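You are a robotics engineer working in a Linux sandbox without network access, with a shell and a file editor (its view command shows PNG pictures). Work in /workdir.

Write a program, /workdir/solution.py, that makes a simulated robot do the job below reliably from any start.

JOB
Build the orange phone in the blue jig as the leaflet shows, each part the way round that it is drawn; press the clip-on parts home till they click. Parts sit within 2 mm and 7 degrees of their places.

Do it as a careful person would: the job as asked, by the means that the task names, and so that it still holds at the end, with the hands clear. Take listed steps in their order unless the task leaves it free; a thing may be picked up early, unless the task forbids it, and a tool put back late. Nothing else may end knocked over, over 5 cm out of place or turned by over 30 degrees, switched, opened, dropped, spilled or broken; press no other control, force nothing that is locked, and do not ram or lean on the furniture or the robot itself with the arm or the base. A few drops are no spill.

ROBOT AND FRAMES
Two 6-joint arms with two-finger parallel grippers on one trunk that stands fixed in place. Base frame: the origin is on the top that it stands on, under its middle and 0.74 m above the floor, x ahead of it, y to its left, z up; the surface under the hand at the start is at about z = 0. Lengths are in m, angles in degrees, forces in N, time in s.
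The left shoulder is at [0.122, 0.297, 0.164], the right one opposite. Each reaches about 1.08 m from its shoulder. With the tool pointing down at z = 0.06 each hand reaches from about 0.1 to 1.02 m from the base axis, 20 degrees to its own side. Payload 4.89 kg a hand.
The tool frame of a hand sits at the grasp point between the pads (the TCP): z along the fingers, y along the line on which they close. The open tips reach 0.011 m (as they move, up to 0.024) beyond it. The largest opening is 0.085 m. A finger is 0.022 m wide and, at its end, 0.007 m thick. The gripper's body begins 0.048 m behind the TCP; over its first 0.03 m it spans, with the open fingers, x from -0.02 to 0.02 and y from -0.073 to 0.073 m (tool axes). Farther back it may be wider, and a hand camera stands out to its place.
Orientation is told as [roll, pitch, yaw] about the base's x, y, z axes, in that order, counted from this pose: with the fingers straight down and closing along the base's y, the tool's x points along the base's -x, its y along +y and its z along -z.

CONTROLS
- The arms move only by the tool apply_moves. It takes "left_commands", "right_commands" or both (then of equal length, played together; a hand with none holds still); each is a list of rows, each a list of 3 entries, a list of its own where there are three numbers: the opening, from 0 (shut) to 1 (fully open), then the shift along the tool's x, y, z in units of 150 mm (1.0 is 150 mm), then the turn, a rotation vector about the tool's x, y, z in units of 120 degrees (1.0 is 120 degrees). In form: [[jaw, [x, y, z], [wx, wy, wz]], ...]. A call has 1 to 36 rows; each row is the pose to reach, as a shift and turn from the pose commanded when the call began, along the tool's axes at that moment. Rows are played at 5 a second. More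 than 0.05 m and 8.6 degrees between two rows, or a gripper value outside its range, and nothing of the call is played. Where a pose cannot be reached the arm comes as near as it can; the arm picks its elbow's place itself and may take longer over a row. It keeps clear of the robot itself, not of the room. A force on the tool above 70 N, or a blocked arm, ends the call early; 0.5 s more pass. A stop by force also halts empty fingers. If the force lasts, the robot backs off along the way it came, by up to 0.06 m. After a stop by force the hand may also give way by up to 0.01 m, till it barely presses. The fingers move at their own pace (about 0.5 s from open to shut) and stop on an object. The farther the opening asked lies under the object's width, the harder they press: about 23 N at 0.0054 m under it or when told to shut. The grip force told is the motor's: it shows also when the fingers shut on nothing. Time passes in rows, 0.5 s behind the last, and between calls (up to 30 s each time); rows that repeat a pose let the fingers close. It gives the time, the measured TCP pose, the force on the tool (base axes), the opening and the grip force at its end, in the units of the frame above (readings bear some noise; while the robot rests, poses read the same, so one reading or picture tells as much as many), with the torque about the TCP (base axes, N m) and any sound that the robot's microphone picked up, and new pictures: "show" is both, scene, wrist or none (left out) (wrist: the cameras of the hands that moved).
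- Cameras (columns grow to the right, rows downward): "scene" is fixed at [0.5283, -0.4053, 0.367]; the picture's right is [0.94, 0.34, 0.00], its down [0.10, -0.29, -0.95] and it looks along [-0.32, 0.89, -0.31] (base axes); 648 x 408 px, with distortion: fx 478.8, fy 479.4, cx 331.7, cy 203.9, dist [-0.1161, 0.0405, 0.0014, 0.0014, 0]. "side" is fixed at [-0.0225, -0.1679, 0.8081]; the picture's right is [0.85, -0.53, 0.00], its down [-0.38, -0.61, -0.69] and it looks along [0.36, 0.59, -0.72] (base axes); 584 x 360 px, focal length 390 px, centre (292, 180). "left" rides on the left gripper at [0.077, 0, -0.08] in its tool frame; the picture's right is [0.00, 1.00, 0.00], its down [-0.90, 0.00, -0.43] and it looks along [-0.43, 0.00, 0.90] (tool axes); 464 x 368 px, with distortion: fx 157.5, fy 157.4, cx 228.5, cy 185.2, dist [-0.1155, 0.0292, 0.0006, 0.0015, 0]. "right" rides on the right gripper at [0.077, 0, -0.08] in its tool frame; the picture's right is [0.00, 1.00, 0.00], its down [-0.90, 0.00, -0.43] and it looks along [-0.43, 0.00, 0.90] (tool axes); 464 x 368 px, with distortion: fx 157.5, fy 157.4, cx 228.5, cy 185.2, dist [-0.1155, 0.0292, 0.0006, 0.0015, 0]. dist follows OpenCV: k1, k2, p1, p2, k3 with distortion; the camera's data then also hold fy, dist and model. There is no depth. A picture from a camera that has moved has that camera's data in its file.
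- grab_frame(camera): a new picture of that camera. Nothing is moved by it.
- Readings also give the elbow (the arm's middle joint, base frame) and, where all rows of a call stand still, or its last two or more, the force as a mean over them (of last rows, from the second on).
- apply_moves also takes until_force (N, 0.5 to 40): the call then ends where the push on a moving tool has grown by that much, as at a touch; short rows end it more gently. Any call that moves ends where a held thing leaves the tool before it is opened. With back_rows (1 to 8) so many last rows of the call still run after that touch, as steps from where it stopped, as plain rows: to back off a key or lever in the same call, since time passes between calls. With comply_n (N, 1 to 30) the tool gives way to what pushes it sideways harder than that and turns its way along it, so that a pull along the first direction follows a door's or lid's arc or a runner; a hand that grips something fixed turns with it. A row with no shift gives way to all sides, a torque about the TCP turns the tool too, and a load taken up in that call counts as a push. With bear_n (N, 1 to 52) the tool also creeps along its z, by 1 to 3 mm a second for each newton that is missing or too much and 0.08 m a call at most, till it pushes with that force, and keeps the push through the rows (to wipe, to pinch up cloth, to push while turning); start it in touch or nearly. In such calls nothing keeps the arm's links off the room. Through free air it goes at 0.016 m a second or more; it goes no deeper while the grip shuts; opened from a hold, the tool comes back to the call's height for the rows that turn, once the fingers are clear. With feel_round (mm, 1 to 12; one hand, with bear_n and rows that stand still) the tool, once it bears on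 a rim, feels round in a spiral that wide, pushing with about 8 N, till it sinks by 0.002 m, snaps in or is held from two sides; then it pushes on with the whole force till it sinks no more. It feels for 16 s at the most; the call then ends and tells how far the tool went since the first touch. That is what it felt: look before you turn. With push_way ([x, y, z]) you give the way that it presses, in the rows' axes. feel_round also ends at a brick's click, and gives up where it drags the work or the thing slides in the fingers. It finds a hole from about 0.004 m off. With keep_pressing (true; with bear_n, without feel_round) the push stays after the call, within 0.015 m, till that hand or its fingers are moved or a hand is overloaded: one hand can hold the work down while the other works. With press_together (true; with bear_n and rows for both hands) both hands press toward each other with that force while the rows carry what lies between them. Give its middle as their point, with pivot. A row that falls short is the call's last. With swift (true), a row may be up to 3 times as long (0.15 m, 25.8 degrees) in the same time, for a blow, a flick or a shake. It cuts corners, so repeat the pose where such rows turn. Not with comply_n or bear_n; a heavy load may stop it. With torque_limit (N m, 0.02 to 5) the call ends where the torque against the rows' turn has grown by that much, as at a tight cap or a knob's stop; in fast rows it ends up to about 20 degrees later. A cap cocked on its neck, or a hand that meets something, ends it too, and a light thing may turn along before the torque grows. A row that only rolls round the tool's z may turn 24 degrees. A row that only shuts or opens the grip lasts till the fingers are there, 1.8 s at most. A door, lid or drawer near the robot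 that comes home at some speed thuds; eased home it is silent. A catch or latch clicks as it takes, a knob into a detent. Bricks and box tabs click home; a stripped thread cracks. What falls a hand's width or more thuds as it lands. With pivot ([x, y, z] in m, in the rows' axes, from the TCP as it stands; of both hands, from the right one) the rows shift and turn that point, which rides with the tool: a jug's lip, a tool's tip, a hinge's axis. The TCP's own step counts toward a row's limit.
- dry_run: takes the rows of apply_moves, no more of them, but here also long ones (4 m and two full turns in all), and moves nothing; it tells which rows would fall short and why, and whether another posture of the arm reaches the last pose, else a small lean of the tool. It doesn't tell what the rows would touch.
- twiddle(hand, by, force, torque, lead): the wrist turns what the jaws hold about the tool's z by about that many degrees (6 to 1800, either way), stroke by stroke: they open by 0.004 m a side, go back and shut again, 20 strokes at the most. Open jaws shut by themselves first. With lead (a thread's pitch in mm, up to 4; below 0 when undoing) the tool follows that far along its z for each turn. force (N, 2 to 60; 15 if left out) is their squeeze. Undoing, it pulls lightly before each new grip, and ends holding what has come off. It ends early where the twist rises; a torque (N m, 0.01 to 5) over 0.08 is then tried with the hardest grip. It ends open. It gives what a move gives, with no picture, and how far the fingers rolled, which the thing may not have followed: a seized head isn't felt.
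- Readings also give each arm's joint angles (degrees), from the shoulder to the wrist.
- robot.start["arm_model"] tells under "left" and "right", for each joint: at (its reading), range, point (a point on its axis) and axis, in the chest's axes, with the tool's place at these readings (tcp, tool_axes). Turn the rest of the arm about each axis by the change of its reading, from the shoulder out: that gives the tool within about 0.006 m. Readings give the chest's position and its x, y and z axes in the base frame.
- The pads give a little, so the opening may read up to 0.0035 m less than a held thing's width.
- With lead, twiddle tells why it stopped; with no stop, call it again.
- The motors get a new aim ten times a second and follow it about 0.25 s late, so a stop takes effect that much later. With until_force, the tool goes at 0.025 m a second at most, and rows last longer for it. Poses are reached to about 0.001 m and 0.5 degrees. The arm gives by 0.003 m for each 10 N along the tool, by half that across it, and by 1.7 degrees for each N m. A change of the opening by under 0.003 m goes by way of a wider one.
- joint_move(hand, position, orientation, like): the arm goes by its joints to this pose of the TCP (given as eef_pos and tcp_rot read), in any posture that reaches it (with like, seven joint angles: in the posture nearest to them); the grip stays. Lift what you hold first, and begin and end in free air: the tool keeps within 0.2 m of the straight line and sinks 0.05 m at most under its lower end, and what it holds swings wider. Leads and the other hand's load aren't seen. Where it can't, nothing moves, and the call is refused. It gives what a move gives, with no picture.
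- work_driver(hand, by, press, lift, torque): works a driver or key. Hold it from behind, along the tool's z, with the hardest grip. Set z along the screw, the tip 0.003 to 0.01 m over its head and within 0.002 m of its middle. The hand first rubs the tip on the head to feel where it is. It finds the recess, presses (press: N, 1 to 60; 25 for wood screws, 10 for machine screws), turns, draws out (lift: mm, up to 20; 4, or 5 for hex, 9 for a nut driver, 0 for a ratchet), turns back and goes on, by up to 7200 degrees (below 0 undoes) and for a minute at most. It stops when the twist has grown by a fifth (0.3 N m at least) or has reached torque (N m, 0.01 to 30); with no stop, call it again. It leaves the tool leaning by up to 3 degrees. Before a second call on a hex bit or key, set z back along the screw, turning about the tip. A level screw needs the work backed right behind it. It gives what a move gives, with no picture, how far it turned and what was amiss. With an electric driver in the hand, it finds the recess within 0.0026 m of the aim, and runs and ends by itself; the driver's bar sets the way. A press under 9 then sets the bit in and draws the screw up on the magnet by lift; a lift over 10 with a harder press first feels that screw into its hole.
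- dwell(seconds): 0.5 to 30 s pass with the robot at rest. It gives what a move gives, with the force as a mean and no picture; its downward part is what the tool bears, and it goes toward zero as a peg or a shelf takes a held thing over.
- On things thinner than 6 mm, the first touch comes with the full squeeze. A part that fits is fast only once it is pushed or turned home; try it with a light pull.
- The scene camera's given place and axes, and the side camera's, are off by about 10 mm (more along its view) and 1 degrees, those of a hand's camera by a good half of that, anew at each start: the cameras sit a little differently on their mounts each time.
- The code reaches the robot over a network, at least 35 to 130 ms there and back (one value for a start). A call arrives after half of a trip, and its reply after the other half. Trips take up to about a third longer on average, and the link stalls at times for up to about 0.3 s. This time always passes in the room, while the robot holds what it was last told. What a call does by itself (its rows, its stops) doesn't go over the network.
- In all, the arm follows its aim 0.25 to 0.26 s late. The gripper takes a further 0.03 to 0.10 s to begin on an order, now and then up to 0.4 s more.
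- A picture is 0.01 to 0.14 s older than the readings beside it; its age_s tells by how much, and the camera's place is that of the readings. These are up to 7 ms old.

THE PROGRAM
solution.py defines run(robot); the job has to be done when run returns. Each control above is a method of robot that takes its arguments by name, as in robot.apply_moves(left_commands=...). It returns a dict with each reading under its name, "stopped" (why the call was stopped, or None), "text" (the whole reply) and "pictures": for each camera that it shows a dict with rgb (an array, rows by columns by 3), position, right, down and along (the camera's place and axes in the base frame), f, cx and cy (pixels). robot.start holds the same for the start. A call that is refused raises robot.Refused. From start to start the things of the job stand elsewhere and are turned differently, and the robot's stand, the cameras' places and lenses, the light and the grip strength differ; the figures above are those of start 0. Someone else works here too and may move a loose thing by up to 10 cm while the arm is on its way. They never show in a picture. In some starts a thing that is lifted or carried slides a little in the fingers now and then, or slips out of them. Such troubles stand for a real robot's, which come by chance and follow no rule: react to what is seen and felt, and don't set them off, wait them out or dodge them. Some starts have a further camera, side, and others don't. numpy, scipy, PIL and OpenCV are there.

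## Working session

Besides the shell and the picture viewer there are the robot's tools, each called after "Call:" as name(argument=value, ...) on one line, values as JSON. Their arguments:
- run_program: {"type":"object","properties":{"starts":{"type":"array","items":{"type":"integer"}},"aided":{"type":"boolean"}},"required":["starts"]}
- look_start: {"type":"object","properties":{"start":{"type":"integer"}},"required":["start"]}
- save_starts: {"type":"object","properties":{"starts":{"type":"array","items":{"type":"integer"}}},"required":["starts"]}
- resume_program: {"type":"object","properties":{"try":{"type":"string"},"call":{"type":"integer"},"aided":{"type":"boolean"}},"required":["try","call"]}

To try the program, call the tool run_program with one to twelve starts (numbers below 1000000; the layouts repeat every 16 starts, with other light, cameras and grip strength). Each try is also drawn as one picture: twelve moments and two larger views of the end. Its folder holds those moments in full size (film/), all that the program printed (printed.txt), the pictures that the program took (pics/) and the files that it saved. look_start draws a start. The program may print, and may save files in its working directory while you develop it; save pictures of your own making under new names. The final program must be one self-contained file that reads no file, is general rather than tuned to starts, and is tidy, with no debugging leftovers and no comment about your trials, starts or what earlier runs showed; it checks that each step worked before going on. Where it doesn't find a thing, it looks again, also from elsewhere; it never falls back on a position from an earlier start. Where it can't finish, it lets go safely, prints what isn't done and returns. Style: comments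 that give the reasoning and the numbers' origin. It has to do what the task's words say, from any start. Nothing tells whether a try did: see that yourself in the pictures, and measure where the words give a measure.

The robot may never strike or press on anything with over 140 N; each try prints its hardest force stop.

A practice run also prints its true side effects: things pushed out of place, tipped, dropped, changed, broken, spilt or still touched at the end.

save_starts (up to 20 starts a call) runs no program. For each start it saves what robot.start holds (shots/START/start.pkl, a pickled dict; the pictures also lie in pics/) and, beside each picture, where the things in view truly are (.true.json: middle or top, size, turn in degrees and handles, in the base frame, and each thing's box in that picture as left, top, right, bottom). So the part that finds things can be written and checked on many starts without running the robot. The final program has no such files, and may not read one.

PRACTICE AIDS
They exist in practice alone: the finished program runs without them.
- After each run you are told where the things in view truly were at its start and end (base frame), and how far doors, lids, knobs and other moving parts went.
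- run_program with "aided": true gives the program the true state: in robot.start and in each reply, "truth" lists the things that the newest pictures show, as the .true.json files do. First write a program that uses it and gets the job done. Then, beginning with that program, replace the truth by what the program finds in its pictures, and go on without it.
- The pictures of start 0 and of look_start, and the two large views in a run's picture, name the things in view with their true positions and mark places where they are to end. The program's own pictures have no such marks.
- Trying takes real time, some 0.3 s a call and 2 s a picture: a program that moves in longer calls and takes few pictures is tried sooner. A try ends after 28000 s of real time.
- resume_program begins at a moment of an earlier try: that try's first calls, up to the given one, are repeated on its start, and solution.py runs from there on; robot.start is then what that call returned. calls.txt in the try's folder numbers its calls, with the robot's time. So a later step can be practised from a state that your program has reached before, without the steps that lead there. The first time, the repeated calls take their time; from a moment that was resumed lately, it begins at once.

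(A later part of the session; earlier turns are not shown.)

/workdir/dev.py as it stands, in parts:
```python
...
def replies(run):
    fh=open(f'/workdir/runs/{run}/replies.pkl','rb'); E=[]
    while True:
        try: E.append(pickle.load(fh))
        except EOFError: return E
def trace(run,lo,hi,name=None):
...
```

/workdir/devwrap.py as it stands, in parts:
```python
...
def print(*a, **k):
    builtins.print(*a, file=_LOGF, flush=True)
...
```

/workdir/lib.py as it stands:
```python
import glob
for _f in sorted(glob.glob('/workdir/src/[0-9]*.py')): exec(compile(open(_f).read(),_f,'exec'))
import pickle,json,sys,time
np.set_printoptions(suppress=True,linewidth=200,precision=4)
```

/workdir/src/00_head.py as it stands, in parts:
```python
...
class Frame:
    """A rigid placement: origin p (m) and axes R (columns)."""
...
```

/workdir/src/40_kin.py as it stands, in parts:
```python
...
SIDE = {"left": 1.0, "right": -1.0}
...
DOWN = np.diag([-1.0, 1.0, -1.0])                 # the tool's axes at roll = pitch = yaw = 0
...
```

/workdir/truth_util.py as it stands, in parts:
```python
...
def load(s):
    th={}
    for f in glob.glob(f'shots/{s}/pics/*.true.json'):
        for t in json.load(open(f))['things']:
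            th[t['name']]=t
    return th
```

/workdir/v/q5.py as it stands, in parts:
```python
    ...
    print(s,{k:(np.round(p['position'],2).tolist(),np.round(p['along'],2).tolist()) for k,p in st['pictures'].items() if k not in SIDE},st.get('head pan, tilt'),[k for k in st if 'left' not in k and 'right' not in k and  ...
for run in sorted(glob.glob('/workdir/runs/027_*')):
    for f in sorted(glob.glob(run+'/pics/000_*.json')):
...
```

Call:
run_program(starts=[36,37,45,38,40,43,44,47], aided=true)

```text
start 36: the program ran to its end; ended at 1307 s after 886 calls; force stops 0; side effects: none; picture: runs/030_start36/film.png
truly, at the start (base frame, m): phone frame middle [0.218, 0.454, 0.017], turned -91.0 degrees; earpiece middle [0.176, -0.201, 0.016], turned -93.0 degrees; selfie camera middle [0.3, -0.205, 0.016], turned -93.0 degrees; headphone jack middle [0.114, -0.198, 0.016], turned -93.0 degrees; loudspeaker middle [0.117, -0.136, 0.016], turned -88.0 degrees; vibration motor middle [0.241, -0.141, 0.015], turned -91.0 degrees; green main board middle [0.215, 0.327, 0.015], turned -90.0 degrees; blue port board middle [0.309, 0.28, 0.015], turned -95.0 degrees; teal battery middle [0.313, 0.49, 0.016], turned -87.0 degrees; fingerprint reader middle [0.238, -0.203, 0.015], turned -95.0 degrees; main camera middle [0.119, -0.074, 0.016], turned -94.0 degrees; wide camera middle [0.305, -0.082, 0.016], turned -91.0 degrees; square shield middle [0.181, -0.077, 0.015], turned -95.0 degrees; copper shield middle [0.303, -0.143, 0.015], turned -96.0 degrees; orange link strip middle [0.404, 0.303, 0.013], turned -89.0 degrees; large bracket middle [0.062, 0.267, 0.005], turned 118.0 degrees
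truly, at the end (base frame, m): phone frame middle [0.28, 0.135, 0.02], turned -90.0 degrees; loudspeaker middle [0.297, 0.081, 0.022], turned -90.0 degrees; green main board middle [0.281, 0.165, 0.023], turned -90.0 degrees; blue port board middle [0.278, 0.081, 0.023], turned -90.0 degrees; teal battery middle [0.28, 0.118, 0.022], turned -90.0 degrees; fingerprint reader middle [0.28, 0.156, 0.031], turned -96.0 degrees; main camera middle [0.297, 0.175, 0.025], turned -91.0 degrees; square shield middle [0.287, 0.157, 0.024], turned -90.0 degrees; orange link strip middle [0.27, 0.118, 0.025], turned -89.0 degrees; large bracket middle [0.28, 0.165, 0.025], turned -90.0 degrees; small bracket middle [0.28, 0.082, 0.024], turned -90.0 degrees; orange back cover middle [0.28, 0.135, 0.026], turned -90.0 degrees; camera bezel middle [0.289, 0.175, 0.034], turned -90.0 degrees; leaflet middle [0.564, 0.15, 0.133], turned -89.0 degrees; wide parts board middle [0.311, 0.39, 0.007], turned -91.0 degrees; narrow parts board middle [0.21, -0.14, 0.007], turned -92.0 degrees
  square shield: it does not show where it was seen
The phone is built.

start 37: the program ran to its end; ended at 219 s after 98 calls; force stops 0; side effects: none; picture: runs/030_start37/film.png
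truly, at the start (base frame, m): phone frame middle [0.212, 0.458, 0.017], turned -90.0 degrees; earpiece middle [0.183, -0.193, 0.016], turned -93.0 degrees; selfie camera middle [0.307, -0.198, 0.016], turned -93.0 degrees; headphone jack middle [0.121, -0.191, 0.016], turned -93.0 degrees; loudspeaker middle [0.124, -0.129, 0.016], turned -88.0 degrees; vibration motor middle [0.247, -0.133, 0.015], turned -91.0 degrees; green main board middle [0.212, 0.331, 0.015], turned -89.0 degrees; blue port board middle [0.307, 0.286, 0.015], turned -94.0 degrees; teal battery middle [0.307, 0.496, 0.016], turned -86.0 degrees; fingerprint reader middle [0.245, -0.195, 0.015], turned -95.0 degrees; main camera middle [0.126, -0.067, 0.016], turned -94.0 degrees; wide camera middle [0.312, -0.074, 0.016], turned -91.0 degrees; square shield middle [0.188, -0.069, 0.015], turned -95.0 degrees; copper shield middle [0.309, -0.136, 0.015], turned -96.0 degrees; card reader middle [0.131, 0.115, 0.002], turned 42.0 degrees; orange link strip middle [0.402, 0.311, 0.013], turned -87.0 degrees
truly, at the end (base frame, m): phone frame middle [0.212, 0.458, 0.017], turned -90.0 degrees; earpiece middle [0.183, -0.193, 0.016], turned -93.0 degrees; selfie camera middle [0.307, -0.198, 0.016], turned -93.0 degrees; headphone jack middle [0.121, -0.191, 0.016], turned -93.0 degrees; loudspeaker middle [0.124, -0.129, 0.016], turned -88.0 degrees; vibration motor middle [0.247, -0.133, 0.015], turned -91.0 degrees; green main board middle [0.212, 0.331, 0.015], turned -89.0 degrees; blue port board middle [0.307, 0.286, 0.015], turned -94.0 degrees; teal battery middle [0.307, 0.496, 0.016], turned -86.0 degrees; fingerprint reader middle [0.245, -0.195, 0.015], turned -95.0 degrees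; main camera middle [0.126, -0.067, 0.016], turned -94.0 degrees; wide camera middle [0.312, -0.074, 0.016], turned -91.0 degrees; square shield middle [0.188, -0.069, 0.015], turned -95.0 degrees; copper shield middle [0.309, -0.136, 0.015], turned -96.0 degrees; card reader middle [0.131, 0.115, 0.002], turned 42.0 degrees; orange link strip middle [0.402, 0.311, 0.013], turned -87.0 degrees
  phone frame: no hand can take it from where it lies
  phone frame: no hand can take it from where it lies
  phone frame: no hand can take it from where it lies
  phone frame: no hand can take it from where it lies
  phone frame: no hand can take it from where it lies
Not done: phone frame, headphone jack, earpiece, selfie camera, vibration motor, loudspeaker, main board, port board, wide camera, main camera, square shield, card reader, copper shield, battery, link strip, large bracket, small bracket, fingerprint reader, back cover, camera cover

start 45: the program ran to its end; ended at 1481 s after 954 calls; force stops 0; side effects: none; picture: runs/030_start45/film.png
truly, at the start (base frame, m): phone frame middle [0.225, 0.588, 0.017], turned -99.0 degrees; earpiece middle [0.193, -0.113, 0.016], turned -80.0 degrees; selfie camera middle [0.314, -0.09, 0.016], turned -80.0 degrees; headphone jack middle [0.132, -0.125, 0.016], turned -80.0 degrees; loudspeaker middle [0.12, -0.064, 0.016], turned -75.0 degrees; vibration motor middle [0.242, -0.041, 0.015], turned -78.0 degrees; green main board middle [0.204, 0.462, 0.015], turned -98.0 degrees; blue port board middle [0.291, 0.402, 0.015], turned -103.0 degrees; teal battery middle [0.325, 0.61, 0.016], turned -96.0 degrees; fingerprint reader middle [0.254, -0.102, 0.015], turned -82.0 degrees; main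 camera middle [0.108, -0.003, 0.016], turned -81.0 degrees; wide camera middle [0.291, 0.032, 0.016], turned -78.0 degrees; square shield middle [0.169, 0.008, 0.015], turned -82.0 degrees; copper shield middle [0.303, -0.029, 0.015], turned -83.0 degrees; card reader middle [0.483, 0.129, 0.002], turned 164.0 degrees; orange link strip middle [0.388, 0.411, 0.013], turned -97.0 degrees
truly, at the end (base frame, m): phone frame middle [0.33, 0.185, 0.02], turned -90.0 degrees; loudspeaker middle [0.347, 0.131, 0.022], turned -90.0 degrees; green main board middle [0.33, 0.214, 0.023], turned -90.0 degrees; blue port board middle [0.327, 0.13, 0.023], turned -90.0 degrees; teal battery middle [0.33, 0.168, 0.022], turned -90.0 degrees; fingerprint reader middle [0.33, 0.205, 0.031], turned -82.0 degrees; main camera middle [0.346, 0.225, 0.025], turned 91.0 degrees; square shield middle [0.336, 0.206, 0.024], turned 0.0 degrees; orange link strip middle [0.32, 0.168, 0.025], turned -90.0 degrees; large bracket middle [0.33, 0.214, 0.025], turned -90.0 degrees; small bracket middle [0.33, 0.131, 0.024], turned -91.0 degrees; orange back cover middle [0.33, 0.185, 0.026], turned -90.0 degrees; camera bezel middle [0.339, 0.225, 0.034], turned -90.0 degrees; leaflet middle [0.612, 0.194, 0.133], turned -90.0 degrees; wide parts board middle [0.309, 0.511, 0.007], turned -99.0 degrees; narrow parts board middle [0.211, -0.047, 0.007], turned -79.0 degrees
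  card reader: the fingers stand 18.8 mm apart instead of 13.8
  card reader: the fingers stand 19.0 mm apart instead of 13.8
  card reader: the right hand met something 8 mm short
  card reader: the fingers stand 19.1 mm apart instead of 13.8
The phone is built.

start 38: the program ran to its end; ended at 1494 s after 1006 calls; force stops 0; side effects: none; picture: runs/030_start38/film.png
truly, at the start (base frame, m): phone frame middle [0.216, 0.386, 0.017], turned -89.0 degrees; earpiece middle [0.249, -0.24, 0.016], turned -103.0 degrees; selfie camera middle [0.37, -0.265, 0.016], turned -103.0 degrees; headphone jack middle [0.188, -0.227, 0.016], turned -103.0 degrees; loudspeaker middle [0.201, -0.167, 0.016], turned -98.0 degrees; vibration motor middle [0.322, -0.192, 0.015], turned -101.0 degrees; green main board middle [0.218, 0.259, 0.015], turned -87.0 degrees; blue port board middle [0.314, 0.216, 0.015], turned -93.0 degrees; teal battery middle [0.31, 0.425, 0.016], turned -85.0 degrees; fingerprint reader middle [0.309, -0.253, 0.015], turned -104.0 degrees; main camera middle [0.213, -0.106, 0.016], turned -103.0 degrees; wide camera middle [0.395, -0.144, 0.016], turned -100.0 degrees; square shield middle [0.274, -0.119, 0.015], turned -105.0 degrees; copper shield middle [0.383, -0.205, 0.015], turned -105.0 degrees; card reader middle [0.366, -0.236, 0.008], turned 15.0 degrees; orange link strip middle [0.409, 0.242, 0.013], turned -86.0 degrees
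truly, at the end (base frame, m): phone frame middle [0.28, 0.035, 0.02], turned -90.0 degrees; earpiece middle [0.281, 0.093, 0.022], turned -90.0 degrees; selfie camera middle [0.297, 0.093, 0.022], turned -90.0 degrees; headphone jack middle [0.264, 0.092, 0.022], turned -90.0 degrees; loudspeaker middle [0.297, -0.019, 0.022], turned -90.0 degrees; vibration motor middle [0.261, -0.019, 0.022], turned -102.0 degrees; green main board middle [0.281, 0.064, 0.023], turned -90.0 degrees; blue port board middle [0.278, -0.019, 0.023], turned -90.0 degrees; teal battery middle [0.28, 0.017, 0.022], turned -90.0 degrees; fingerprint reader middle [0.28, 0.055, 0.031], turned -103.0 degrees; main camera middle [0.297, 0.074, 0.025], turned -90.0 degrees; wide camera middle [0.281, 0.074, 0.025], turned -89.0 degrees; square shield middle [0.287, 0.056, 0.024], turned -89.0 degrees; copper shield middle [0.265, 0.071, 0.024], turned -90.0 degrees; card reader middle [0.271, 0.055, 0.024], turned 90.0 degrees; orange link strip middle [0.27, 0.018, 0.025], turned -88.0 degrees
  phone frame: it does not show where it was seen
  selfie camera: the right hand stays 3 mm short
  square shield: it does not show where it was seen
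  square shield: the right hand stays 3 mm short
  large bracket: the right hand stays 3 mm short
The phone is built.

start 40: the program ran to its end; ended at 1374 s after 949 calls; force stops 0; side effects: none; picture: runs/030_start40/film.png
truly, at the start (base frame, m): phone frame middle [0.259, 0.294, 0.017], turned -93.0 degrees; earpiece middle [0.282, -0.388, 0.016], turned -106.0 degrees; selfie camera middle [0.402, -0.419, 0.016], turned -106.0 degrees; headphone jack middle [0.222, -0.372, 0.016], turned -105.0 degrees; loudspeaker middle [0.237, -0.312, 0.016], turned -101.0 degrees; vibration motor middle [0.357, -0.343, 0.015], turned -103.0 degrees; green main board middle [0.253, 0.167, 0.015], turned -92.0 degrees; blue port board middle [0.345, 0.118, 0.015], turned -97.0 degrees; teal battery middle [0.356, 0.327, 0.016], turned -89.0 degrees; fingerprint reader middle [0.342, -0.403, 0.015], turned -107.0 degrees; main camera middle [0.253, -0.252, 0.016], turned -106.0 degrees; wide camera middle [0.433, -0.299, 0.016], turned -103.0 degrees; square shield middle [0.313, -0.268, 0.015], turned -107.0 degrees; copper shield middle [0.417, -0.359, 0.015], turned -108.0 degrees; card reader middle [0.463, -0.189, 0.002], turned -56.0 degrees; orange link strip middle [0.441, 0.138, 0.013], turned -90.0 degrees
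truly, at the end (base frame, m): phone frame middle [0.33, -0.065, 0.02], turned -90.0 degrees; loudspeaker middle [0.347, -0.119, 0.022], turned -90.0 degrees; green main board middle [0.331, -0.036, 0.023], turned -90.0 degrees; blue port board middle [0.327, -0.119, 0.023], turned -91.0 degrees; teal battery middle [0.33, -0.082, 0.022], turned -90.0 degrees; fingerprint reader middle [0.33, -0.045, 0.031], turned -105.0 degrees; main camera middle [0.347, -0.025, 0.025], turned -90.0 degrees; wide camera middle [0.331, -0.025, 0.025], turned -90.0 degrees; square shield middle [0.337, -0.044, 0.024], turned -90.0 degrees; orange link strip middle [0.32, -0.082, 0.025], turned -88.0 degrees; large bracket middle [0.33, -0.036, 0.025], turned -91.0 degrees; small bracket middle [0.33, -0.119, 0.024], turned 90.0 degrees; orange back cover middle [0.33, -0.065, 0.026], turned -90.0 degrees; camera bezel middle [0.339, -0.025, 0.034], turned -90.0 degrees; wide parts board middle [0.351, 0.227, 0.007], turned -93.0 degrees; leaflet middle [0.62, -0.101, 0.133], turned -91.0 degrees
The phone is built.

start 43: the program ran to its end; ended at 1303 s after 804 calls; force stops 0; side effects: none; picture: runs/030_start43/film.png
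truly, at the start (base frame, m): phone frame middle [0.193, 0.276, 0.017], turned -73.0 degrees; earpiece middle [0.25, -0.371, 0.016], turned -88.0 degrees; selfie camera middle [0.374, -0.364, 0.016], turned -88.0 degrees; headphone jack middle [0.188, -0.374, 0.016], turned -88.0 degrees; loudspeaker middle [0.185, -0.312, 0.016], turned -83.0 degrees; vibration motor middle [0.309, -0.306, 0.015], turned -86.0 degrees; green main board middle [0.23, 0.154, 0.015], turned -72.0 degrees; blue port board middle [0.334, 0.139, 0.015], turned -77.0 degrees; teal battery middle [0.273, 0.34, 0.016], turned -69.0 degrees; fingerprint reader middle [0.312, -0.367, 0.015], turned -89.0 degrees; main camera middle [0.181, -0.25, 0.016], turned -88.0 degrees; wide camera middle [0.367, -0.24, 0.016], turned -86.0 degrees; square shield middle [0.243, -0.247, 0.015], turned -90.0 degrees; copper shield middle [0.37, -0.302, 0.015], turned -91.0 degrees; card reader middle [0.423, -0.142, 0.002], turned -96.0 degrees; orange link strip middle [0.418, 0.19, 0.013], turned -70.0 degrees
truly, at the end (base frame, m): phone frame middle [0.33, -0.065, 0.02], turned -90.0 degrees; loudspeaker middle [0.347, -0.119, 0.022], turned -91.0 degrees; green main board middle [0.33, -0.035, 0.023], turned -90.0 degrees; blue port board middle [0.327, -0.119, 0.023], turned -90.0 degrees; teal battery middle [0.33, -0.082, 0.022], turned -90.0 degrees; fingerprint reader middle [0.33, -0.045, 0.031], turned -89.0 degrees; square shield middle [0.337, -0.043, 0.024], turned -90.0 degrees; orange link strip middle [0.32, -0.082, 0.025], turned -89.0 degrees; large bracket middle [0.33, -0.035, 0.025], turned -90.0 degrees; small bracket middle [0.33, -0.118, 0.024], turned 90.0 degrees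; orange back cover middle [0.33, -0.065, 0.026], turned -90.0 degrees; camera bezel middle [0.339, -0.025, 0.034], turned -90.0 degrees; leaflet middle [0.616, -0.079, 0.133], turned -91.0 degrees; wide parts board middle [0.302, 0.244, 0.007], turned -73.0 degrees; narrow parts board middle [0.278, -0.307, 0.007], turned -87.0 degrees
The phone is built.

start 44: the program ran to its end; ended at 1427 s after 900 calls; force stops 0; side effects: none; picture: runs/030_start44/film.png
truly, at the start (base frame, m): phone frame middle [0.216, 0.32, 0.017], turned -91.0 degrees; earpiece middle [0.326, -0.388, 0.016], turned -89.0 degrees; selfie camera middle [0.45, -0.382, 0.016], turned -88.0 degrees; headphone jack middle [0.264, -0.391, 0.016], turned -88.0 degrees; loudspeaker middle [0.261, -0.329, 0.016], turned -83.0 degrees; vibration motor middle [0.385, -0.323, 0.015], turned -86.0 degrees; green main board middle [0.214, 0.193, 0.015], turned -90.0 degrees; blue port board middle [0.308, 0.147, 0.015], turned -95.0 degrees; teal battery middle [0.312, 0.357, 0.016], turned -87.0 degrees; fingerprint reader middle [0.388, -0.385, 0.015], turned -90.0 degrees; main camera middle [0.258, -0.267, 0.016], turned -89.0 degrees; wide camera middle [0.444, -0.258, 0.016], turned -86.0 degrees; square shield middle [0.32, -0.264, 0.015], turned -90.0 degrees; copper shield middle [0.447, -0.32, 0.015], turned -91.0 degrees; card reader middle [0.133, -0.2, 0.002], turned 67.0 degrees; orange link strip middle [0.404, 0.17, 0.013], turned -88.0 degrees
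truly, at the end (base frame, m): phone frame middle [0.33, -0.065, 0.02], turned -90.0 degrees; earpiece middle [0.33, -0.007, 0.022], turned -91.0 degrees; selfie camera middle [0.347, -0.006, 0.022], turned -90.0 degrees; headphone jack middle [0.313, -0.007, 0.022], turned -90.0 degrees; loudspeaker middle [0.347, -0.119, 0.022], turned -90.0 degrees; vibration motor middle [0.311, -0.119, 0.022], turned -158.0 degrees; green main board middle [0.33, -0.035, 0.023], turned -90.0 degrees; blue port board middle [0.327, -0.12, 0.023], turned -90.0 degrees; teal battery middle [0.33, -0.082, 0.022], turned -90.0 degrees; fingerprint reader middle [0.388, -0.385, 0.015], turned -90.0 degrees; main camera middle [0.347, -0.025, 0.025], turned -90.0 degrees; wide camera middle [0.33, -0.025, 0.025], turned -90.0 degrees; square shield middle [0.337, -0.043, 0.024], turned -90.0 degrees; copper shield middle [0.314, -0.028, 0.024], turned -89.0 degrees; card reader middle [0.321, -0.044, 0.024], turned 90.0 degrees; orange link strip middle [0.32, -0.082, 0.026], turned -88.0 degrees
  phone frame: the fingers stand 57.5 mm apart instead of 62.0
  headphone jack: the left hand stays 3 mm short
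  vibration motor: the right hand stays 3 mm short
  square shield: it does not show where it was seen
  copper shield: the right hand met something 2 mm short
  battery: the left hand stays 3 mm short
  battery: the left hand stays 3 mm short
  link strip: the left hand stays 3 mm short
Not done: link strip, large bracket, small bracket, fingerprint reader, back cover, camera cover

start 47: the program ran to its end; ended at 454 s after 225 calls; force stops 0; side effects: none; picture: runs/030_start47/film.png
truly, at the start (base frame, m): phone frame middle [0.239, 0.245, 0.017], turned -84.0 degrees; earpiece middle [0.291, -0.425, 0.016], turned -67.0 degrees; selfie camera middle [0.403, -0.373, 0.016], turned -66.0 degrees; headphone jack middle [0.234, -0.451, 0.016], turned -66.0 degrees; loudspeaker middle [0.208, -0.394, 0.016], turned -62.0 degrees; vibration motor middle [0.321, -0.343, 0.015], turned -64.0 degrees; green main board middle [0.251, 0.119, 0.015], turned -83.0 degrees; blue port board middle [0.35, 0.083, 0.015], turned -88.0 degrees; teal battery middle [0.33, 0.292, 0.016], turned -81.0 degrees; fingerprint reader middle [0.347, -0.399, 0.015], turned -68.0 degrees; main camera middle [0.183, -0.338, 0.016], turned -67.0 degrees; wide camera middle [0.352, -0.261, 0.016], turned -64.0 degrees; square shield middle [0.239, -0.312, 0.015], turned -68.0 degrees; copper shield middle [0.378, -0.317, 0.015], turned -69.0 degrees; card reader middle [0.182, -0.082, 0.002], turned 146.0 degrees; orange link strip middle [0.442, 0.118, 0.013], turned -82.0 degrees
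truly, at the end (base frame, m): phone frame middle [0.33, -0.065, 0.02], turned -90.0 degrees; earpiece middle [0.337, -0.429, 0.009], turned -104.0 degrees; selfie camera middle [0.403, -0.373, 0.016], turned -66.0 degrees; headphone jack middle [0.311, -0.007, 0.024], turned -90.0 degrees; loudspeaker middle [0.208, -0.394, 0.016], turned -62.0 degrees; vibration motor middle [0.321, -0.343, 0.015], turned -64.0 degrees; green main board middle [0.251, 0.119, 0.015], turned -83.0 degrees; blue port board middle [0.35, 0.083, 0.015], turned -88.0 degrees; teal battery middle [0.33, 0.292, 0.016], turned -81.0 degrees; fingerprint reader middle [0.347, -0.399, 0.015], turned -68.0 degrees; main camera middle [0.183, -0.338, 0.016], turned -67.0 degrees; wide camera middle [0.352, -0.261, 0.016], turned -64.0 degrees; square shield middle [0.239, -0.312, 0.015], turned -68.0 degrees; copper shield middle [0.378, -0.317, 0.015], turned -69.0 degrees; card reader middle [0.182, -0.082, 0.002], turned 146.0 degrees; orange link strip middle [0.442, 0.118, 0.013], turned -82.0 degrees
  headphone jack: the left arm was stopped on its way: stopped in row 3 (left hand): the held thing left the tool; the commanded pose is now the measu
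  headphone jack: the fingers stand 5.3 mm apart instead of 8.6
  headphone jack: the fingers stand 6.7 mm apart instead of 12.6
  headphone jack: the fingers stand 5.3 mm apart instead of 8.6
  headphone jack: its top feels +3.9 mm off its height
Not done: headphone jack, earpiece, selfie camera, vibration motor, loudspeaker, main board, port board, wide camera, main camera, square shield, card reader, copper shield, battery, link strip, large bracket, small bracket, fingerprint reader, back cover, camera cover
```

```bash
cd /workdir; cut -c1-230 runs/030_start47/log.txt | sed -n 1,75p
```

```text
  jig 0.68 ends [1.73 0.01]
  left touch -0.59 [0.15 0.3  2.84]
  left mount [ 9.01  0.6  -3.02] [-0.14  0.88 -0.03] [330.3  -63.9   -0.59] -89.9 [0.62 0.63 0.53 0.66 0.54 0.64]
  right touch -0.42 [-0.86 -1.95  3.15]
  right mount [-5.44  3.54 -1.76] [-0.14  0.13 -0.41] [329.72 -65.36  -0.42] -89.98 [0.6  0.64 0.53 0.69 0.67 0.66]
== jig: call 88 t 207 cpu 38
  right seen [239.1 245.1  12.4] -84.2 tilt 0.0 agreed 0.79
  hover [-0.18  0.22  0.  ] expl 0.83
  grip c90 l0 d 6.0 short 0.0 cost -4.5 ferry False right: w 0.1 f 22.4 [ 0.39 -0.04  0.44]
  lift [ 0.05  0.03 -0.54]
  in hand [-0.06  0.   -0.  ] expl 0.66 w 0.1 f 21.9
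      T in hand [-0.4  0.4  4.1] yaw -0 tilt 1
  in hand [-0.16  0.    0.  ] expl 0.54 w 0.1 f 21.8
      T in hand [-0.8  0.2  4.8] yaw 0 tilt 1
  down [ 0.14 -0.27  0.41] [ 2.33 -0.99  1.31] []
  placed [ 0. -0.] 0.0 expl 0.63; phone [-0.12 -0.43] -0.02 []
      T placed [0. 0. 0.] yaw 0 tilt 0
  press 4N: 0.33 []
== phone frame: call 123 t 288 cpu 44
phone frame: in place
  left seen [ 234.6 -449.3   12.2] 114.0 tilt 0.0 agreed 0.79
  hover [0.26 0.07 0.  ] expl 0.75
  grip c90 l0 d 3.6 short 0.6 cost -2.7 ferry False left: w 0.7 f 25.2 [0.03 0.39 1.78]
  lift [ 0.17 -0.18 -0.19]
  in hand [ 0.2 -0.   0. ] expl 0.76 w 0.7 f 25.3
      T in hand [ 1.1 -0.7  2.8] yaw 0 tilt 6
   >> 145 stopped in row 3 (left hand): the held thing left the tool; the commanded pose is now the measured one
  headphone jack: the left arm was stopped on its way: stopped in row 3 (left hand): the held thing left the tool; the commanded pose is now the measured one
  the fingers stand 4.0 mm apart instead of 8.6
  left seen [ 261.2 -417.     5.2] 76.2 tilt 0.0 agreed 0.38
  hover [0.33 2.11 0.  ] expl 0.29
  grip c270 l0 d 3.6 short 0.6 cost -3.1 ferry False left: w -3.3 f 31.8 [ 0.17 -0.07  0.  ]
  headphone jack: the fingers stand 5.3 mm apart instead of 8.6
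  left seen [ 262.3 -417.9   12.2] 75.6 tilt 0.0 agreed 0.46
  hover [0.52 2.14 0.  ] expl 0.46
   >> 174 stopped in row 1 (left hand): the held thing left the tool; the commanded pose is now the measured one
  grip c0 l0 d 3.6 short 0.6 cost -2.6 ferry False left: w -5.9 f 0.0 [-0.08  0.21  0.4 ]
  headphone jack: the fingers stand 6.7 mm apart instead of 12.6
  left seen [ 261.2 -420.9    5.2] 82.9 tilt 0.0 agreed 0.43
  hover [ 1.41 -1.06  0.  ] expl 0.12
  grip c90 l0 d 3.6 short 0.6 cost -0.7 ferry False left: w -3.3 f 32.2 [0.11 0.03 0.02]
  headphone jack: the fingers stand 5.3 mm apart instead of 8.6
  left seen [ 263.2 -421.8    5.2] 83.1 tilt 0.0 agreed 0.42
  hover [0.21 0.6  0.  ] expl 0.52
  grip c180 l0 d 3.6 short 0.6 cost -0.7 ferry False left: w 0.3 f 25.9 [ 0.17  0.04 -0.11]
  lift [-0.3  -0.05  0.03]
  in hand [-0.   -0.03  0.  ] expl 0.45 w 0.3 f 25.6
      T in hand [ 1.  -2.5  4.8] yaw 0 tilt 90
  in hand [ 0.   -1.74  0.  ] expl 0.21 w 0.3 f 26.0
      T in hand [ 1.4 -2.3  5.6] yaw 0 tilt 90
  down [-0.09  0.33  1.18] [ 0.42 -0.07  0.97] []
  placed [-0.11 -0.12] -0.1 expl 0.14; phone [-0.25  0.38] 0.02 []
      T placed [-0.5 -2.   0.7] yaw 1 tilt 90
  press 5N: 3.85 []
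  headphone jack: its top feels +3.9 mm off its height
== headphone jack: call 223 t 452 cpu 54
Not done: headphone jack, earpiece, selfie camera, vibration motor, loudspeaker, main board, port board, wide camera, main camera, square shield, card reader, copper shield, battery, link strip, large bracket, small bracket, finge
```

```bash
cd /workdir && cut -c1-200 runs/030_start44/log.txt | grep -n -B4 -A3 "short$\|apart" | head -90; tail -32 runs/030_start44/log.txt | cut -c1-200
```

```text
9-  grip c90 l0 d 6.0 short 0.0 cost -4.2 ferry False right: w -0.1 f 17.9 [-0.03 -0.18  0.16]
10-  lift [ 0.01 -0.22 -0.33]
11-   >> 108 stopped in row 1 (right hand): the held thing left the tool; the commanded pose is now the measured one
12-      T in hand [ -0.3  -6.4 -22.2] yaw -0 tilt 0
13:  phone frame: the fingers stand 57.5 mm apart instead of 62.0
14:  the fingers stand 57.5 mm apart instead of 62.0
15-  right seen [206.5 319.7  12.4] -90.7 tilt 0.0 agreed 0.75
16-  hover [0.   0.26 0.  ] expl 0.77
17-  grip c90 l0 d 6.0 short 0.0 cost -2.8 ferry False right: w -0.1 f 17.3 [-0.46  0.31  1.1 ]
--
33-  in hand [ 0.47 -0.    0.  ] expl 0.63 w 0.7 f 20.9
34-      T in hand [ 1.  -1.5  3.3] yaw 0 tilt 1
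35-  in hand [0.39 0.   0.  ] expl 0.62 w 0.2 f 20.5
36-      T in hand [ 0.4 -1.4  3.4] yaw 0 tilt 1
37:  headphone jack: the left hand stays 3 mm short
38-  down [-0.71 -0.57 -0.6 ] [0.12 0.11 2.39] []
39-  left seen [419.7 -65.   -0.5] 90.5 tilt 0.0 agreed 0.86
40-  hover [ 0.26 -0.19  0.  ] expl 0.82
--
79-== selfie camera: call 328 t 581 cpu 58
80-selfie camera: in place
81-  right seen [ 384.3 -323.2   12.4] 0.0 tilt 0.0 agreed 0.71
82-  hover [0.32 0.04 0.  ] expl 0.42
83:  vibration motor: the right hand stays 3 mm short
84-  right seen [ 384.7 -323.1   12.4] 0.0 tilt 0.0 agreed 0.66
85-  hover [-0.15 -0.22  0.  ] expl 0.50
86-  grip c180 l0 d 3.4 short 0.9 cost -2.7 ferry False right: w 0.1 f 19.9 [-0.13 -0.08 -0.02]
--
205-  right seen None None
206-  left seen None None
207-  right seen [ 446.1 -320.5   12.4] 88.5 tilt 0.0 agreed 0.67
208-  hover [-0.19 -0.12  0.  ] expl 0.49
209:  copper shield: the right hand met something 2 mm short
210-  right seen [ 446.3 -320.4   12.4] 88.5 tilt 0.0 agreed 0.68
211-  hover [-0.41  0.29  0.  ] expl 0.83
212-  grip c90 l42 d 2.8 short 2.6 cost 0.6 ferry False right: w 0.3 f 18.0 [ 0.    0.07 -0.23]
--
223-== copper shield: call 751 t 1194 cpu 83
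224-copper shield: in place, clicked home
225-  left seen [312.5 356.8  12.3] -87.1 tilt 0.0 agreed 0.86
226-  hover [-0.16  0.27  0.  ] expl 0.69
227:  battery: the left hand stays 3 mm short
228-  left seen [312.5 356.8  12.3] -87.1 tilt 0.0 agreed 0.86
229-  hover [0.27 0.37 0.  ] expl 0.79
230-  grip c270 l0 d 4.7 short 0.0 cost -1.8 ferry False left: w 0.3 f 20.5 [-0.16 -0.12  0.13]
--
232-  in hand [0.09 0.   0.  ] expl 0.64 w 0.3 f 20.2
233-      T in hand [ 0.8 -1.2  2.9] yaw -0 tilt 0
234-  in hand [0.11 0.   0.  ] expl 0.67 w 0.3 f 20.7
235-      T in hand [-0.  -0.7  3.1] yaw 0 tilt 0
236:  battery: the left hand stays 3 mm short
237-  down [ 0.43  0.37 -0.11] [-0.42  0.21  2.34] []
238-  left seen [ 205.1 -125.4   -0.5] -90.2 tilt 0.0 agreed 0.93
239-  hover [0.48 0.34 0.  ] expl 0.82
--
256-  in hand [ 0.   -0.07  0.  ] expl 0.32 w 0.1 f 20.7
257-      T in hand [-0.1 -1.4  2. ] yaw 1 tilt 2
258-  in hand [ 0.  -0.6  0. ] expl 0.23 w 0.1 f 20.8
259-      T in hand [ 0.3 -1.1  1.2] yaw 1 tilt 2
260:  link strip: the left hand stays 3 mm short
261-  down [ 0.36 -0.43  0.31] [0.16 0.   0.81] []
262-  right seen [402.8 169.6  11.4] 92.1 tilt 0.0 agreed 0.67
263-  hover [-0.38 -0.53  0.  ] expl 0.52
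--
269-      T in hand [-0.6  0.1  2.1] yaw 1 tilt 2
270-  down [0.3  0.16 4.91] [-0.08 -0.19  1.49] []
271-  placed [0.04 0.07] 1.6 expl 0.73; phone [-0.13 -0.17] 0.17 []
272-      T placed [ 0.3  0.5 -1.6] yaw 2 tilt 0
273:  link strip: the right hand stays 3 mm short
274-  right seen [319.5 -82.2  25. ] 91.6 tilt 0.0 agreed 0.67
275-  link strip: no hand can take it from where it lies
276-  right seen [319.5 -82.   25. ] 91.6 tilt 0.0 agreed 0.72
== battery: call 826 t 1314 cpu 92
battery: in place
  left seen [404.7 170.2  11.3] 91.5 tilt 0.0 agreed 0.57
  hover [-0.3  -0.23  0.  ] expl 0.56
  grip c180 l0 d 3.6 short 4.9 cost -1.1 ferry False left: w 0.1 f 20.9 [-0.08  0.09  0.47]
  lift [-0.12 -0.09 -0.06]
  in hand [ 0.   -0.07  0.  ] expl 0.32 w 0.1 f 20.7
      T in hand [-0.1 -1.4  2. ] yaw 1 tilt 2
  in hand [ 0.  -0.6  0. ] expl 0.23 w 0.1 f 20.8
      T in hand [ 0.3 -1.1  1.2] yaw 1 tilt 2
  link strip: the left hand stays 3 mm short
  down [ 0.36 -0.43  0.31] [0.16 0.   0.81] []
  right seen [402.8 169.6  11.4] 92.1 tilt 0.0 agreed 0.67
  hover [-0.38 -0.53  0.  ] expl 0.52
  grip c180 l0 d 3.6 short 4.9 cost 0.8 ferry False right: w 0.1 f 15.9 [-0.22  0.12  0.09]
  lift [-0.05  0.06  0.14]
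  in hand [0.   0.28 0.  ] expl 0.20 w 0.1 f 15.8
      T in hand [0.1 0.8 2.3] yaw 1 tilt 2
  in hand [ 0.   -0.19  0.  ] expl 0.13 w 0.1 f 16.1
      T in hand [-0.6  0.1  2.1] yaw 1 tilt 2
  down [0.3  0.16 4.91] [-0.08 -0.19  1.49] []
  placed [0.04 0.07] 1.6 expl 0.73; phone [-0.13 -0.17] 0.17 []
      T placed [ 0.3  0.5 -1.6] yaw 2 tilt 0
  link strip: the right hand stays 3 mm short
  right seen [319.5 -82.2  25. ] 91.6 tilt 0.0 agreed 0.67
  link strip: no hand can take it from where it lies
  right seen [319.5 -82.   25. ] 91.6 tilt 0.0 agreed 0.72
  link strip: no hand can take it from where it lies
  right seen [319.4 -82.2  25. ] 91.7 tilt 0.0 agreed 0.67
  link strip: no hand can take it from where it lies
== link strip: call 898 t 1424 cpu 97
Not done: link strip, large bracket, small bracket, fingerprint reader, back cover, camera cover
```

```bash
cd /workdir && cat dev.py | head -60; python3 - <<'EOF'
import sys; sys.path.insert(0,'/workdir')
from dev import *
import inspect
EOF
```

```text
from lib import *
from PIL import Image
def save(name,im,scale=1,interp=cv2.INTER_CUBIC):
    im=np.clip(im,0,255).astype(np.uint8)
    if scale!=1: im=cv2.resize(im,None,fx=scale,fy=scale,interpolation=interp)
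    Image.fromarray(im).save('/workdir/v/'+name+'.png')
def tile(ims,cols,pad=2):
    h=max(i.shape[0] for i in ims)+pad; w=max(i.shape[1] for i in ims)+pad
    rows=(len(ims)+cols-1)//cols
    out=np.zeros((rows*h,cols*w,3),np.float32)
    for k,i in enumerate(ims):
        if i.ndim==2: i=np.repeat(i[...,None],3,2)
        out[k//cols*h:k//cols*h+i.shape[0],k%cols*w:k%cols*w+i.shape[1]]=i
    return out
def label(im,text,at=(2,12),col=(255,255,0),s=0.4):
    im=np.ascontiguousarray(np.clip(im,0,255).astype(np.uint8)); cv2.putText(im,text,at,0,s,col,1,cv2.LINE_AA); return im
def startof(s): return pickle.load(open(f'/workdir/shots/{s}/start.pkl','rb'))
def views_of(path,mounts=None,tags=None):
    mounts=mounts or {s:Mount() for s in SIDE}
    out=[]
    for tag,side,r in pickle.load(open(path,'rb')):
        if tags is None or tag in tags:
            v=View(r['pictures'][side],mounts[side],side,r[side+'_gripper_width']); v.tag=tag; v.reply=r; out.append(v)
    return out
def mount9():
    m=Mount(); m.error=Frame(np.array([3.42,-8.44,2.32])*MM,turn_by([-0.17,-0.04,-0.36])); m.known=True
    return {'right':m,'left':Mount()}
def ortho(V,F,size,st,n=6,steep=0.0,power=2):
    g=[]
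    for v in V:
        d=unit(v.camera.p-F.p)@F.R[:,2]
        g.append(v.grain(F.p) if d>steep else 1)
    idx=np.argsort(g)[:n]
    acc=np.zeros((*size,3));W=np.zeros(size)
    for i in idx:
        if g[i]>=1: continue
        im,ok=V[i].plan(F,size,st); w=ok/(g[i]*1e3)**power
        acc+=im*w[...,None];W+=w
    return acc/(W[...,None]+1e-9)
def crop(v,p,r=0.015,out=200):
    c=v.project(np.array(p)); d=np.linalg.norm(np.array(p)-v.camera.p)
    half=max(np.abs(v.project(np.array(p)+r*v.camera.R[:,:2].T)-c).max(),6)
    s=out/2/half
    M=np.array([[s,0,out/2-s*c[0]],[0,s,out/2-s*c[1]]])
    return cv2.warpAffine(v.image,M,(out,out),flags=cv2.INTER_CUBIC)
P9={'jack':(0.273,-0.345,.018),'earpiece':(0.335,-0.345,.018),'finger':(0.397,-0.344,.017),'selfie':(0.459,-0.344,.018),
       'copper':(0.459,-0.282,.017),'motor':(0.397,-0.282,.018),'camcover':(0.335,-0.283,.018),'speaker':(0.273,-0.283,.018),
       'maincam':(0.272,-0.221,.018),'square':(0.334,-0.221,.017),'pedestal':(0.397,-0.221,.013),'wide':(0.458,-0.22,.018),
       'card':(0.147,-0.117,.004),'port':(0.282,0.143,.016)}
def gridded(im,st,every=5,gain=1):
    """im rows along x, cols along y -> shown with x to the right, y up"""
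    im=np.clip(im.transpose(1,0,2)[::-1]*gain,0,255).astype(np.uint8).copy(); H,W=im.shape[:2]
    px=lambda x:(W-1)/2+x*MM/st; py=lambda y:(H-1)/2-y*MM/st
    for x in range(-120,121,every):
        for y in range(-120,121,every):
            c=(int(round(px(x))),int(round(py(y))))
            if 0<=c[0]<W and 0<=c[1]<H: cv2.circle(im,c,1,(0,255,255) if x%10==0 and y%10==0 else (255,255,255),-1 )
        if x%10==0: im=label(im,str(x),(int(px(x))-8,H-3),s=0.35); im=label(im,str(x),(1,int(py(x))+4),s=0.35)
    return im
def sweep(V,F,size,st,zs,n=8):
```

```bash
cd /workdir && sed -n '/^def loadviews/,$p' dev.py | head -70; cat > v/t1.py <<'EOF'
import sys; sys.path.insert(0,'/workdir')
from dev import *
def R(run):
    out=[]
    with open(f'/workdir/runs/{run}/replies.pkl','rb') as fh:
        while True:
            try: out.append(pickle.load(fh))
            except EOFError: return out
import glob
for run in ('030_start44','030_start38','030_start40'):
    rs=R(run); ms=[]
    for (n0,_,k0,r0),(n,tag,kw,r) in zip(rs,rs[1:]):
        if 'until_force' in kw:
            side='left' if 'left_commands' in kw else 'right'
            F=lambda r:Frame(r[side+'_eef_pos'],Rotation.from_euler('xyz',r[side+'_tcp_rot'],degrees=True).as_matrix()@DOWN)
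            want=F(r0)(np.array(kw[side+'_commands'][-1][1])*.15)
            ms.append((n,(F(r).p-want)*1e3,r['time_s']-r0['time_s'],r['stopped']))
    print(run,np.percentile([np.linalg.norm(m[1]) for m in ms],[10,50,90,100]).round(2))
    for m in ms:
        if np.linalg.norm(m[1])>1.9: print('  ',m[0],m[1].round(1),round(m[2],1),m[3] and m[3][:40])
EOF
python3 v/t1.py
```

```text
def loadviews(run,tag=None,final=True):
    out=[]; fh=open(f'/workdir/runs/{run}/views.pkl','rb'); E=[]
    while True:
        try: E.append(pickle.load(fh))
        except EOFError: break
    mounts={}
    for e in E:
        m=mounts.setdefault(e['side'],Mount()); m.error=Frame(*e['mount']); m.known=True
    try:
        for side,h in list(ck(run).values())[-1]['hands'].items(): mounts.setdefault(side,Mount()).error=Frame(*h['mount'])
    except FileNotFoundError: pass
    for e in E:
        if tag is None or e['tag']==tag or e['tag'] in (tag if isinstance(tag,(list,tuple)) else ()):
            pic=dict(e['pic']); pic['rgb']=cv2.imdecode(pic['rgb'],1)
            v=View(pic,mounts[e['side']],e['side'],e['opening']); v.tag=e['tag']; v.by=e['by']; v.time=e['time']; out.append(v)
    return out
def ck(run): return pickle.load(open(f'/workdir/runs/{run}/ck.pkl','rb'))
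def rundir(n): return glob.glob(f'/workdir/runs/{n:03d}_*')[0].split('/')[-1]
BY={p.name:p for p in PARTS}
def replies(run):
    fh=open(f'/workdir/runs/{run}/replies.pkl','rb'); E=[]
    while True:
        try: E.append(pickle.load(fh))
        except EOFError: return E
def trace(run,lo,hi,name=None):
    for n,tag,kw,r in replies(run):
        if lo<=n<=hi:
            side='left' if 'left_commands' in kw else 'right'; rows=kw.get(side+'_commands',[])
            T=Frame(r[side+'_eef_pos'],Rotation.from_euler('xyz',r[side+'_tcp_rot'],degrees=True).as_matrix()@DOWN)
            tr=r.get('truth') or []; tr=tr.get('things',tr) if isinstance(tr,dict) else tr
            t=[t for t in tr if t['name'].endswith(name or tag)]
            rel=f"rel {(T.inverse()(t[0]['centre'])*1e3).round(1)} yaw {wrap(t[0]['yaw']-T.yaw):.0f} tilt {t[0].get('tilt')}" if t else ''
            print(n,side[0],len(rows),{k:v for k,v in kw.items() if 'commands' not in k and k!='push_way'},f"t{r['time_s']:.1f}",(T.p*1e3).round(1),f"w{r[side+'_gripper_width']*1e3:.1f} f{r[side+'_gripper_force']}",np.array(r[side+'_force']),rel,(r['stopped'] or '')[:16])
def unpack(d):
    if not d: return None
    v=View.__new__(View); v.image=d['image'].astype(np.float32); v.focal=d['focal']; v.centre=d['centre']; v.distortion=d['distortion']; v.stated=Frame(*d['stated'])
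    v.mount=Mount(); v.mount.error=Frame(*d['mount']); v.mount.known=True; v.side=d['side']; v.opening=d['opening']; v.tool=v.stated@STATED_CAMERA.inverse(); v._free=None
    return v
def loadpairs(path='/workdir/v/pairs.pkl'):
    D=pickle.load(open(path,'rb'))
    for d in D: d['views']=[unpack(v) for v in d['views']]; d['hover']=unpack(d['hover']); d['part']=BY[d['name']]; d['c']=np.array(d['true']['centre'])
    return D
030_start44 [0.62 1.16 2.27 3.1 ]
   190 [ 0.3 -1.7 -2.1] 1.2 None
   337 [-0.6  1.5 -1.4] 1.5 None
   473 [1.7 0.8 0.6] 1.4 None
   484 [-1.5  0.5 -1.4] 1.2 None
   521 [ 1.4 -0.7  1.4] 1.4 None
   662 [-1.1 -0.9  1.8] 1.4 None
   717 [ 0.1 -2.  -0.3] 1.8 stopped in row 2 (right hand): the force
   758 [1.2 0.5 2.8] 1.3 None
   768 [ 2.  -1.3  1.2] 1.3 None
   780 [ 0.3 -0.1 -3. ] 1.2 None
   844 [-1.2  0.3  2. ] 1.1 None
   885 [2.3 0.8 0.7] 1.1 None
030_start38 [0.66 1.27 1.98 3.31]
   123 [-1.4 -0.3  1.7] 1.1 None
   226 [1.9 1.3 0.6] 1.0 None
   231 [ 2.2  0.4 -0. ] 1.2 None
   500 [ 0.8 -1.9  0.8] 1.1 None
   551 [2.  1.2 1. ] 1.2 None
   794 [ 0.4 -0.   2.3] 1.1 None
   811 [ 0.6 -2.3 -2.3] 1.4 None
030_start40 [0.43 0.84 1.35 2.04]
   850 [ 0.8 -0.9  1.6] 1.0 None
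```

```bash
cd /workdir && cat > v/t2.py <<'EOF'
import sys; sys.path.insert(0,'/workdir')
from dev import *
import glob,os
for d in sorted(glob.glob('runs/030_*')+glob.glob('runs/027_*')):
    run=os.path.basename(d); rs=replies(run); out=f'{run}: '
    for side in SIDE:
        ms=[];one=[]
        F=lambda r:Frame(r[side+'_eef_pos'],Rotation.from_euler('xyz',r[side+'_tcp_rot'],degrees=True).as_matrix()@DOWN)
        for (n0,_,k0,r0),(n,tag,kw,r) in zip(rs,rs[1:]):
            rows=kw.get(side+'_commands')
            if rows and not r['stopped'] and not r0['stopped'] and 'bear_n' not in kw and 'bear_n' not in k0 and np.any(rows[-1][1]):
                m=(F(r).p-F(r0)(np.array(rows[-1][1])*.15))*1e3
                (one if len(rows)==1 else ms).append(m)
        if len(one)>5: out+=f"{side} moves {len(ms)} {np.std(ms,0).round(2)/1.41} singles {len(one)} {(np.std(one,0)/1.41).round(2)} | "
    print(out)
EOF
python3 v/t2.py | sed 's/\([0-9]\.[0-9][0-9]\)[0-9]*/\1/g'; python3 -c "
import sys; sys.path.insert(0,'/workdir')
from dev import *
trace('030_start44',755,782)" | cut -c1-190
```

```text
027_start16: left moves 295 [0.62 0.60 0.64] singles 238 [0.34 0.32 0.35] | right moves 60 [0.62 0.56 0.67] singles 31 [0.3  0.3  0.34] | 
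027_start18: left moves 180 [0.61  0.59 0.65] singles 151 [0.34 0.36 0.38] | right moves 152 [0.58 0.70 0.64] singles 126 [0.37 0.34 0.44] | 
027_start19: left moves 239 [0.80 0.77  0.92] singles 179 [0.4  0.42 0.49] | right moves 170 [1.03 0.95 0.92 ] singles 105 [0.35 0.42 0.46] | 
027_start20: 
027_start21: left moves 21 [1.44 0.74 1.09] singles 14 [0.41 0.33 0.38] | right moves 48 [2.04 5.10 4.37] singles 6 [0.48 0.23 0.24] | 
027_start23: left moves 176 [0.59 0.59 0.58] singles 138 [0.35 0.34 0.32] | right moves 53 [0.59 0.66 0.72] singles 22 [0.36 0.25 0.53] | 
027_start26: left moves 296 [0.87 0.85 0.75] singles 285 [0.39 0.4  0.44] | right moves 31 [0.61  1.12 0.80] singles 21 [0.3  0.38 0.36] | 
027_start29: 
027_start30: left moves 73 [0.60 0.70 0.59] singles 36 [0.37 0.31 0.32] | right moves 125 [0.67 0.57 0.69 ] singles 96 [0.33 0.36 0.33] | 
027_start31: left moves 271 [0.40 0.39 0.56] singles 222 [0.25 0.3  0.53] | right moves 108 [0.46  0.46 0.43] singles 55 [0.33 0.19 0.43] | 
030_start36: left moves 193 [0.61  0.60 0.63] singles 132 [0.33 0.36 0.33] | right moves 174 [0.57 0.60 0.60] singles 87 [0.31 0.23 0.28] | 
030_start37: 
030_start38: left moves 123 [0.82 0.82 0.72] singles 60 [0.38 0.38 0.36] | right moves 292 [0.75 0.81 0.78] singles 207 [0.39 0.37 0.35] | 
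030_start40: left moves 99 [0.60 0.62 0.60] singles 63 [0.29 0.36 0.35] | right moves 260 [0.58 0.56 0.59] singles 227 [0.3  0.32 0.32] | 
030_start43: left moves 129 [0.42 0.39 0.39] singles 46 [0.32 0.24 0.27] | right moves 235 [0.40 0.41 0.42] singles 94 [0.24 0.25 0.3 ] | 
030_start44: left moves 165 [0.76  0.78 0.85] singles 71 [0.37 0.33 0.39] | right moves 232 [0.86 0.84  0.80] singles 147 [0.4  0.33 0.32] | 
030_start45: left moves 306 [0.53  0.57 0.59] singles 187 [0.28 0.3  0.3 ] | right moves 106 [0.53 0.57 0.62] singles 19 [0.24 0.28 0.33] | 
030_start47: left moves 63 [0.59 0.74 0.56] singles 18 [0.35 0.29 0.4 ] | right moves 51 [0.58 0.63 0.63] singles 8 [0.37 0.28 0.43] | 
755 l 1 {'show': 'wrist'} t1202.3 [247.6 320.7  67.6] w0.1 f20.1 [-0.1  0.1 -0.3] rel [36.9 63.8 51.9] yaw -176 tilt 0 
756 l 4 {} t1205.2 [309.5 355.1  49.4] w0.1 f20.2 [-0.5  0.5  0.2] rel [ 1.9  2.8 33.4] yaw -180 tilt 0 
757 l 1 {'show': 'wrist'} t1206.4 [309.6 355.3  49.4] w57.7 f0.0 [ 0.5  0.2 -0.4] rel [ 1.6  2.7 33.4] yaw -180 tilt 0 
758 l 2 {'until_force': 5} t1207.7 [312.8 357.1  37.1] w57.7 f0.1 [ 0.   1.  -0.1] rel [-0.1 -0.9 21.1] yaw -180 tilt 0 
759 l 3 {} t1209.0 [312.3 357.8  68. ] w57.7 f0.0 [0.3 0.  0.8] rel [-0.8 -0.6 52. ] yaw -180 tilt 0 
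760 l 4 {} t1211.0 [315.7 284.4  87.8] w57.7 f0.0 [ 0.3 -1.1 -0.6] rel [72.3  0.2 72.2] yaw -180 tilt 0 
761 l 1 {'show': 'wrist'} t1211.8 [315.7 284.7  87.7] w57.7 f0.0 [ 0.4 -1.2 -0.3] rel [72.1  0.3 72. ] yaw -180 tilt 0 
762 l 4 {} t1213.3 [240.5 280.1  66.9] w57.7 f0.1 [-0.1 -0.1  0. ] rel [72.9 75.4 51.2] yaw -180 tilt 0 
763 l 1 {'show': 'wrist'} t1214.2 [240.8 280.2  66.9] w57.7 f0.2 [-0.6 -0.7 -0.2] rel [72.8 75.3 50.9] yaw -180 tilt 0 
764 l 22 {} t1220.5 [292.  334.8  76.9] w57.7 f0.1 [ 0.2  0.9 -1.2] rel [-30.    2.5  60.8] yaw 50 tilt 0 
765 l 9 {} t1223.0 [312.1 356.4  80.6] w57.7 f0.0 [ 0.4  0.  -0.4] rel [-0.6  0.1 64.6] yaw 0 tilt 0 
766 l 2 {} t1224.0 [310.4 357.8  51. ] w57.7 f0.1 [ 0.4  0.3 -0.5] rel [ 0.9 -1.6 35. ] yaw 0 tilt 0 
767 l 1 {'show': 'wrist'} t1224.9 [310.2 357.8  50.9] w57.7 f0.1 [ 0.2 -0.3  0.1] rel [ 0.9 -1.8 34.9] yaw 0 tilt 0 
768 l 2 {'until_force': 5} t1226.2 [313.3 355.1  35.5] w57.7 f0.0 [-0.5 -0.1 -0.6] rel [-2.   1.2 19.5] yaw 0 tilt 0 
769 l 1 {} t1227.1 [311.3 356.2  34.4] w57.7 f0.0 [ 0.8 -0.7  0.3] rel [-0.8 -0.7 18.4] yaw 0 tilt 0 
770 l 1 {} t1228.1 [311.4 356.1  34.5] w51.9 f20.5 [-0.4  0.1 -0.1] rel [-0.9 -0.6 18.5] yaw -0 tilt 0 
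771 l 5 {} t1229.8 [311.8 356.2  37.3] w51.9 f20.3 [ 0.2 -0.2 -0.2] rel [-0.8 -0.2 18.3] yaw -0 tilt 0 
772 l 3 {} t1231.0 [311.  356.1  60.3] w51.9 f20.4 [-1.1  0.2  0.4] rel [ 0.1  0.  18.3] yaw -0 tilt 0 
773 l 1 {'show': 'wrist'} t1232.0 [311.1 356.2  60.2] w51.9 f20.2 [ 1.   0.3 -0.6] rel [ 0.2  0.1 19.2] yaw -0 tilt 0 
774 r 12 {} t1235.1 [  54.4 -159.7  300.5] w0.3 f21.7 [ 0.4 -0.3  0.6] rel [ 36.6 575.3 257.5] yaw 123 tilt 0 
775 l 2 {} t1236.2 [310.9 356.1  80.2] w51.9 f20.6 [ 0.2  0.1 -0.4] rel [ 0.1 -0.1 18.2] yaw -0 tilt 0 
776 l 22 {} t1241.2 [331.  -73.2  78.7] w51.9 f20.4 [ 0.6 -0.3 -0.7] rel [-0.2 -0.  18.7] yaw -0 tilt 0 
777 l 1 {} t1242.1 [330.3 -81.5  82.5] w51.9 f21.1 [-0.9 -0.7 -1.1] rel [-0.5  0.3 18.5] yaw 0 tilt 0 
778 l 2 {} t1243.1 [329.3 -81.5  60.8] w51.9 f20.8 [0.  0.5 0. ] rel [-0.5  0.4 18.8] yaw 0 tilt 0 
779 l 1 {'show': 'wrist'} t1244.0 [329.5 -81.6  61.1] w51.9 f20.7 [ 0.3 -0.1  0. ] rel [-0.7 -0.4 19.1] yaw 0 tilt 0 
780 l 2 {'until_force': 5} t1245.2 [330.7 -82.6  44.4] w51.9 f19.6 [0.2 0.6 0.4] rel [-0.5 -0.4 18.4] yaw 0 tilt 0 
781 l 3 {} t1246.5 [329.7 -82.8  82.2] w51.9 f20.1 [0.1 0.2 0.2] rel [-0.7 -0.4 19.2] yaw 0 tilt 0 
782 l 8 {} t1248.8 [204.5 -54.5 119.8] w51.9 f20.4 [ 1.2  0.  -0.1] rel [-0.5 -0.5 18.8] yaw 0 tilt 0 
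```

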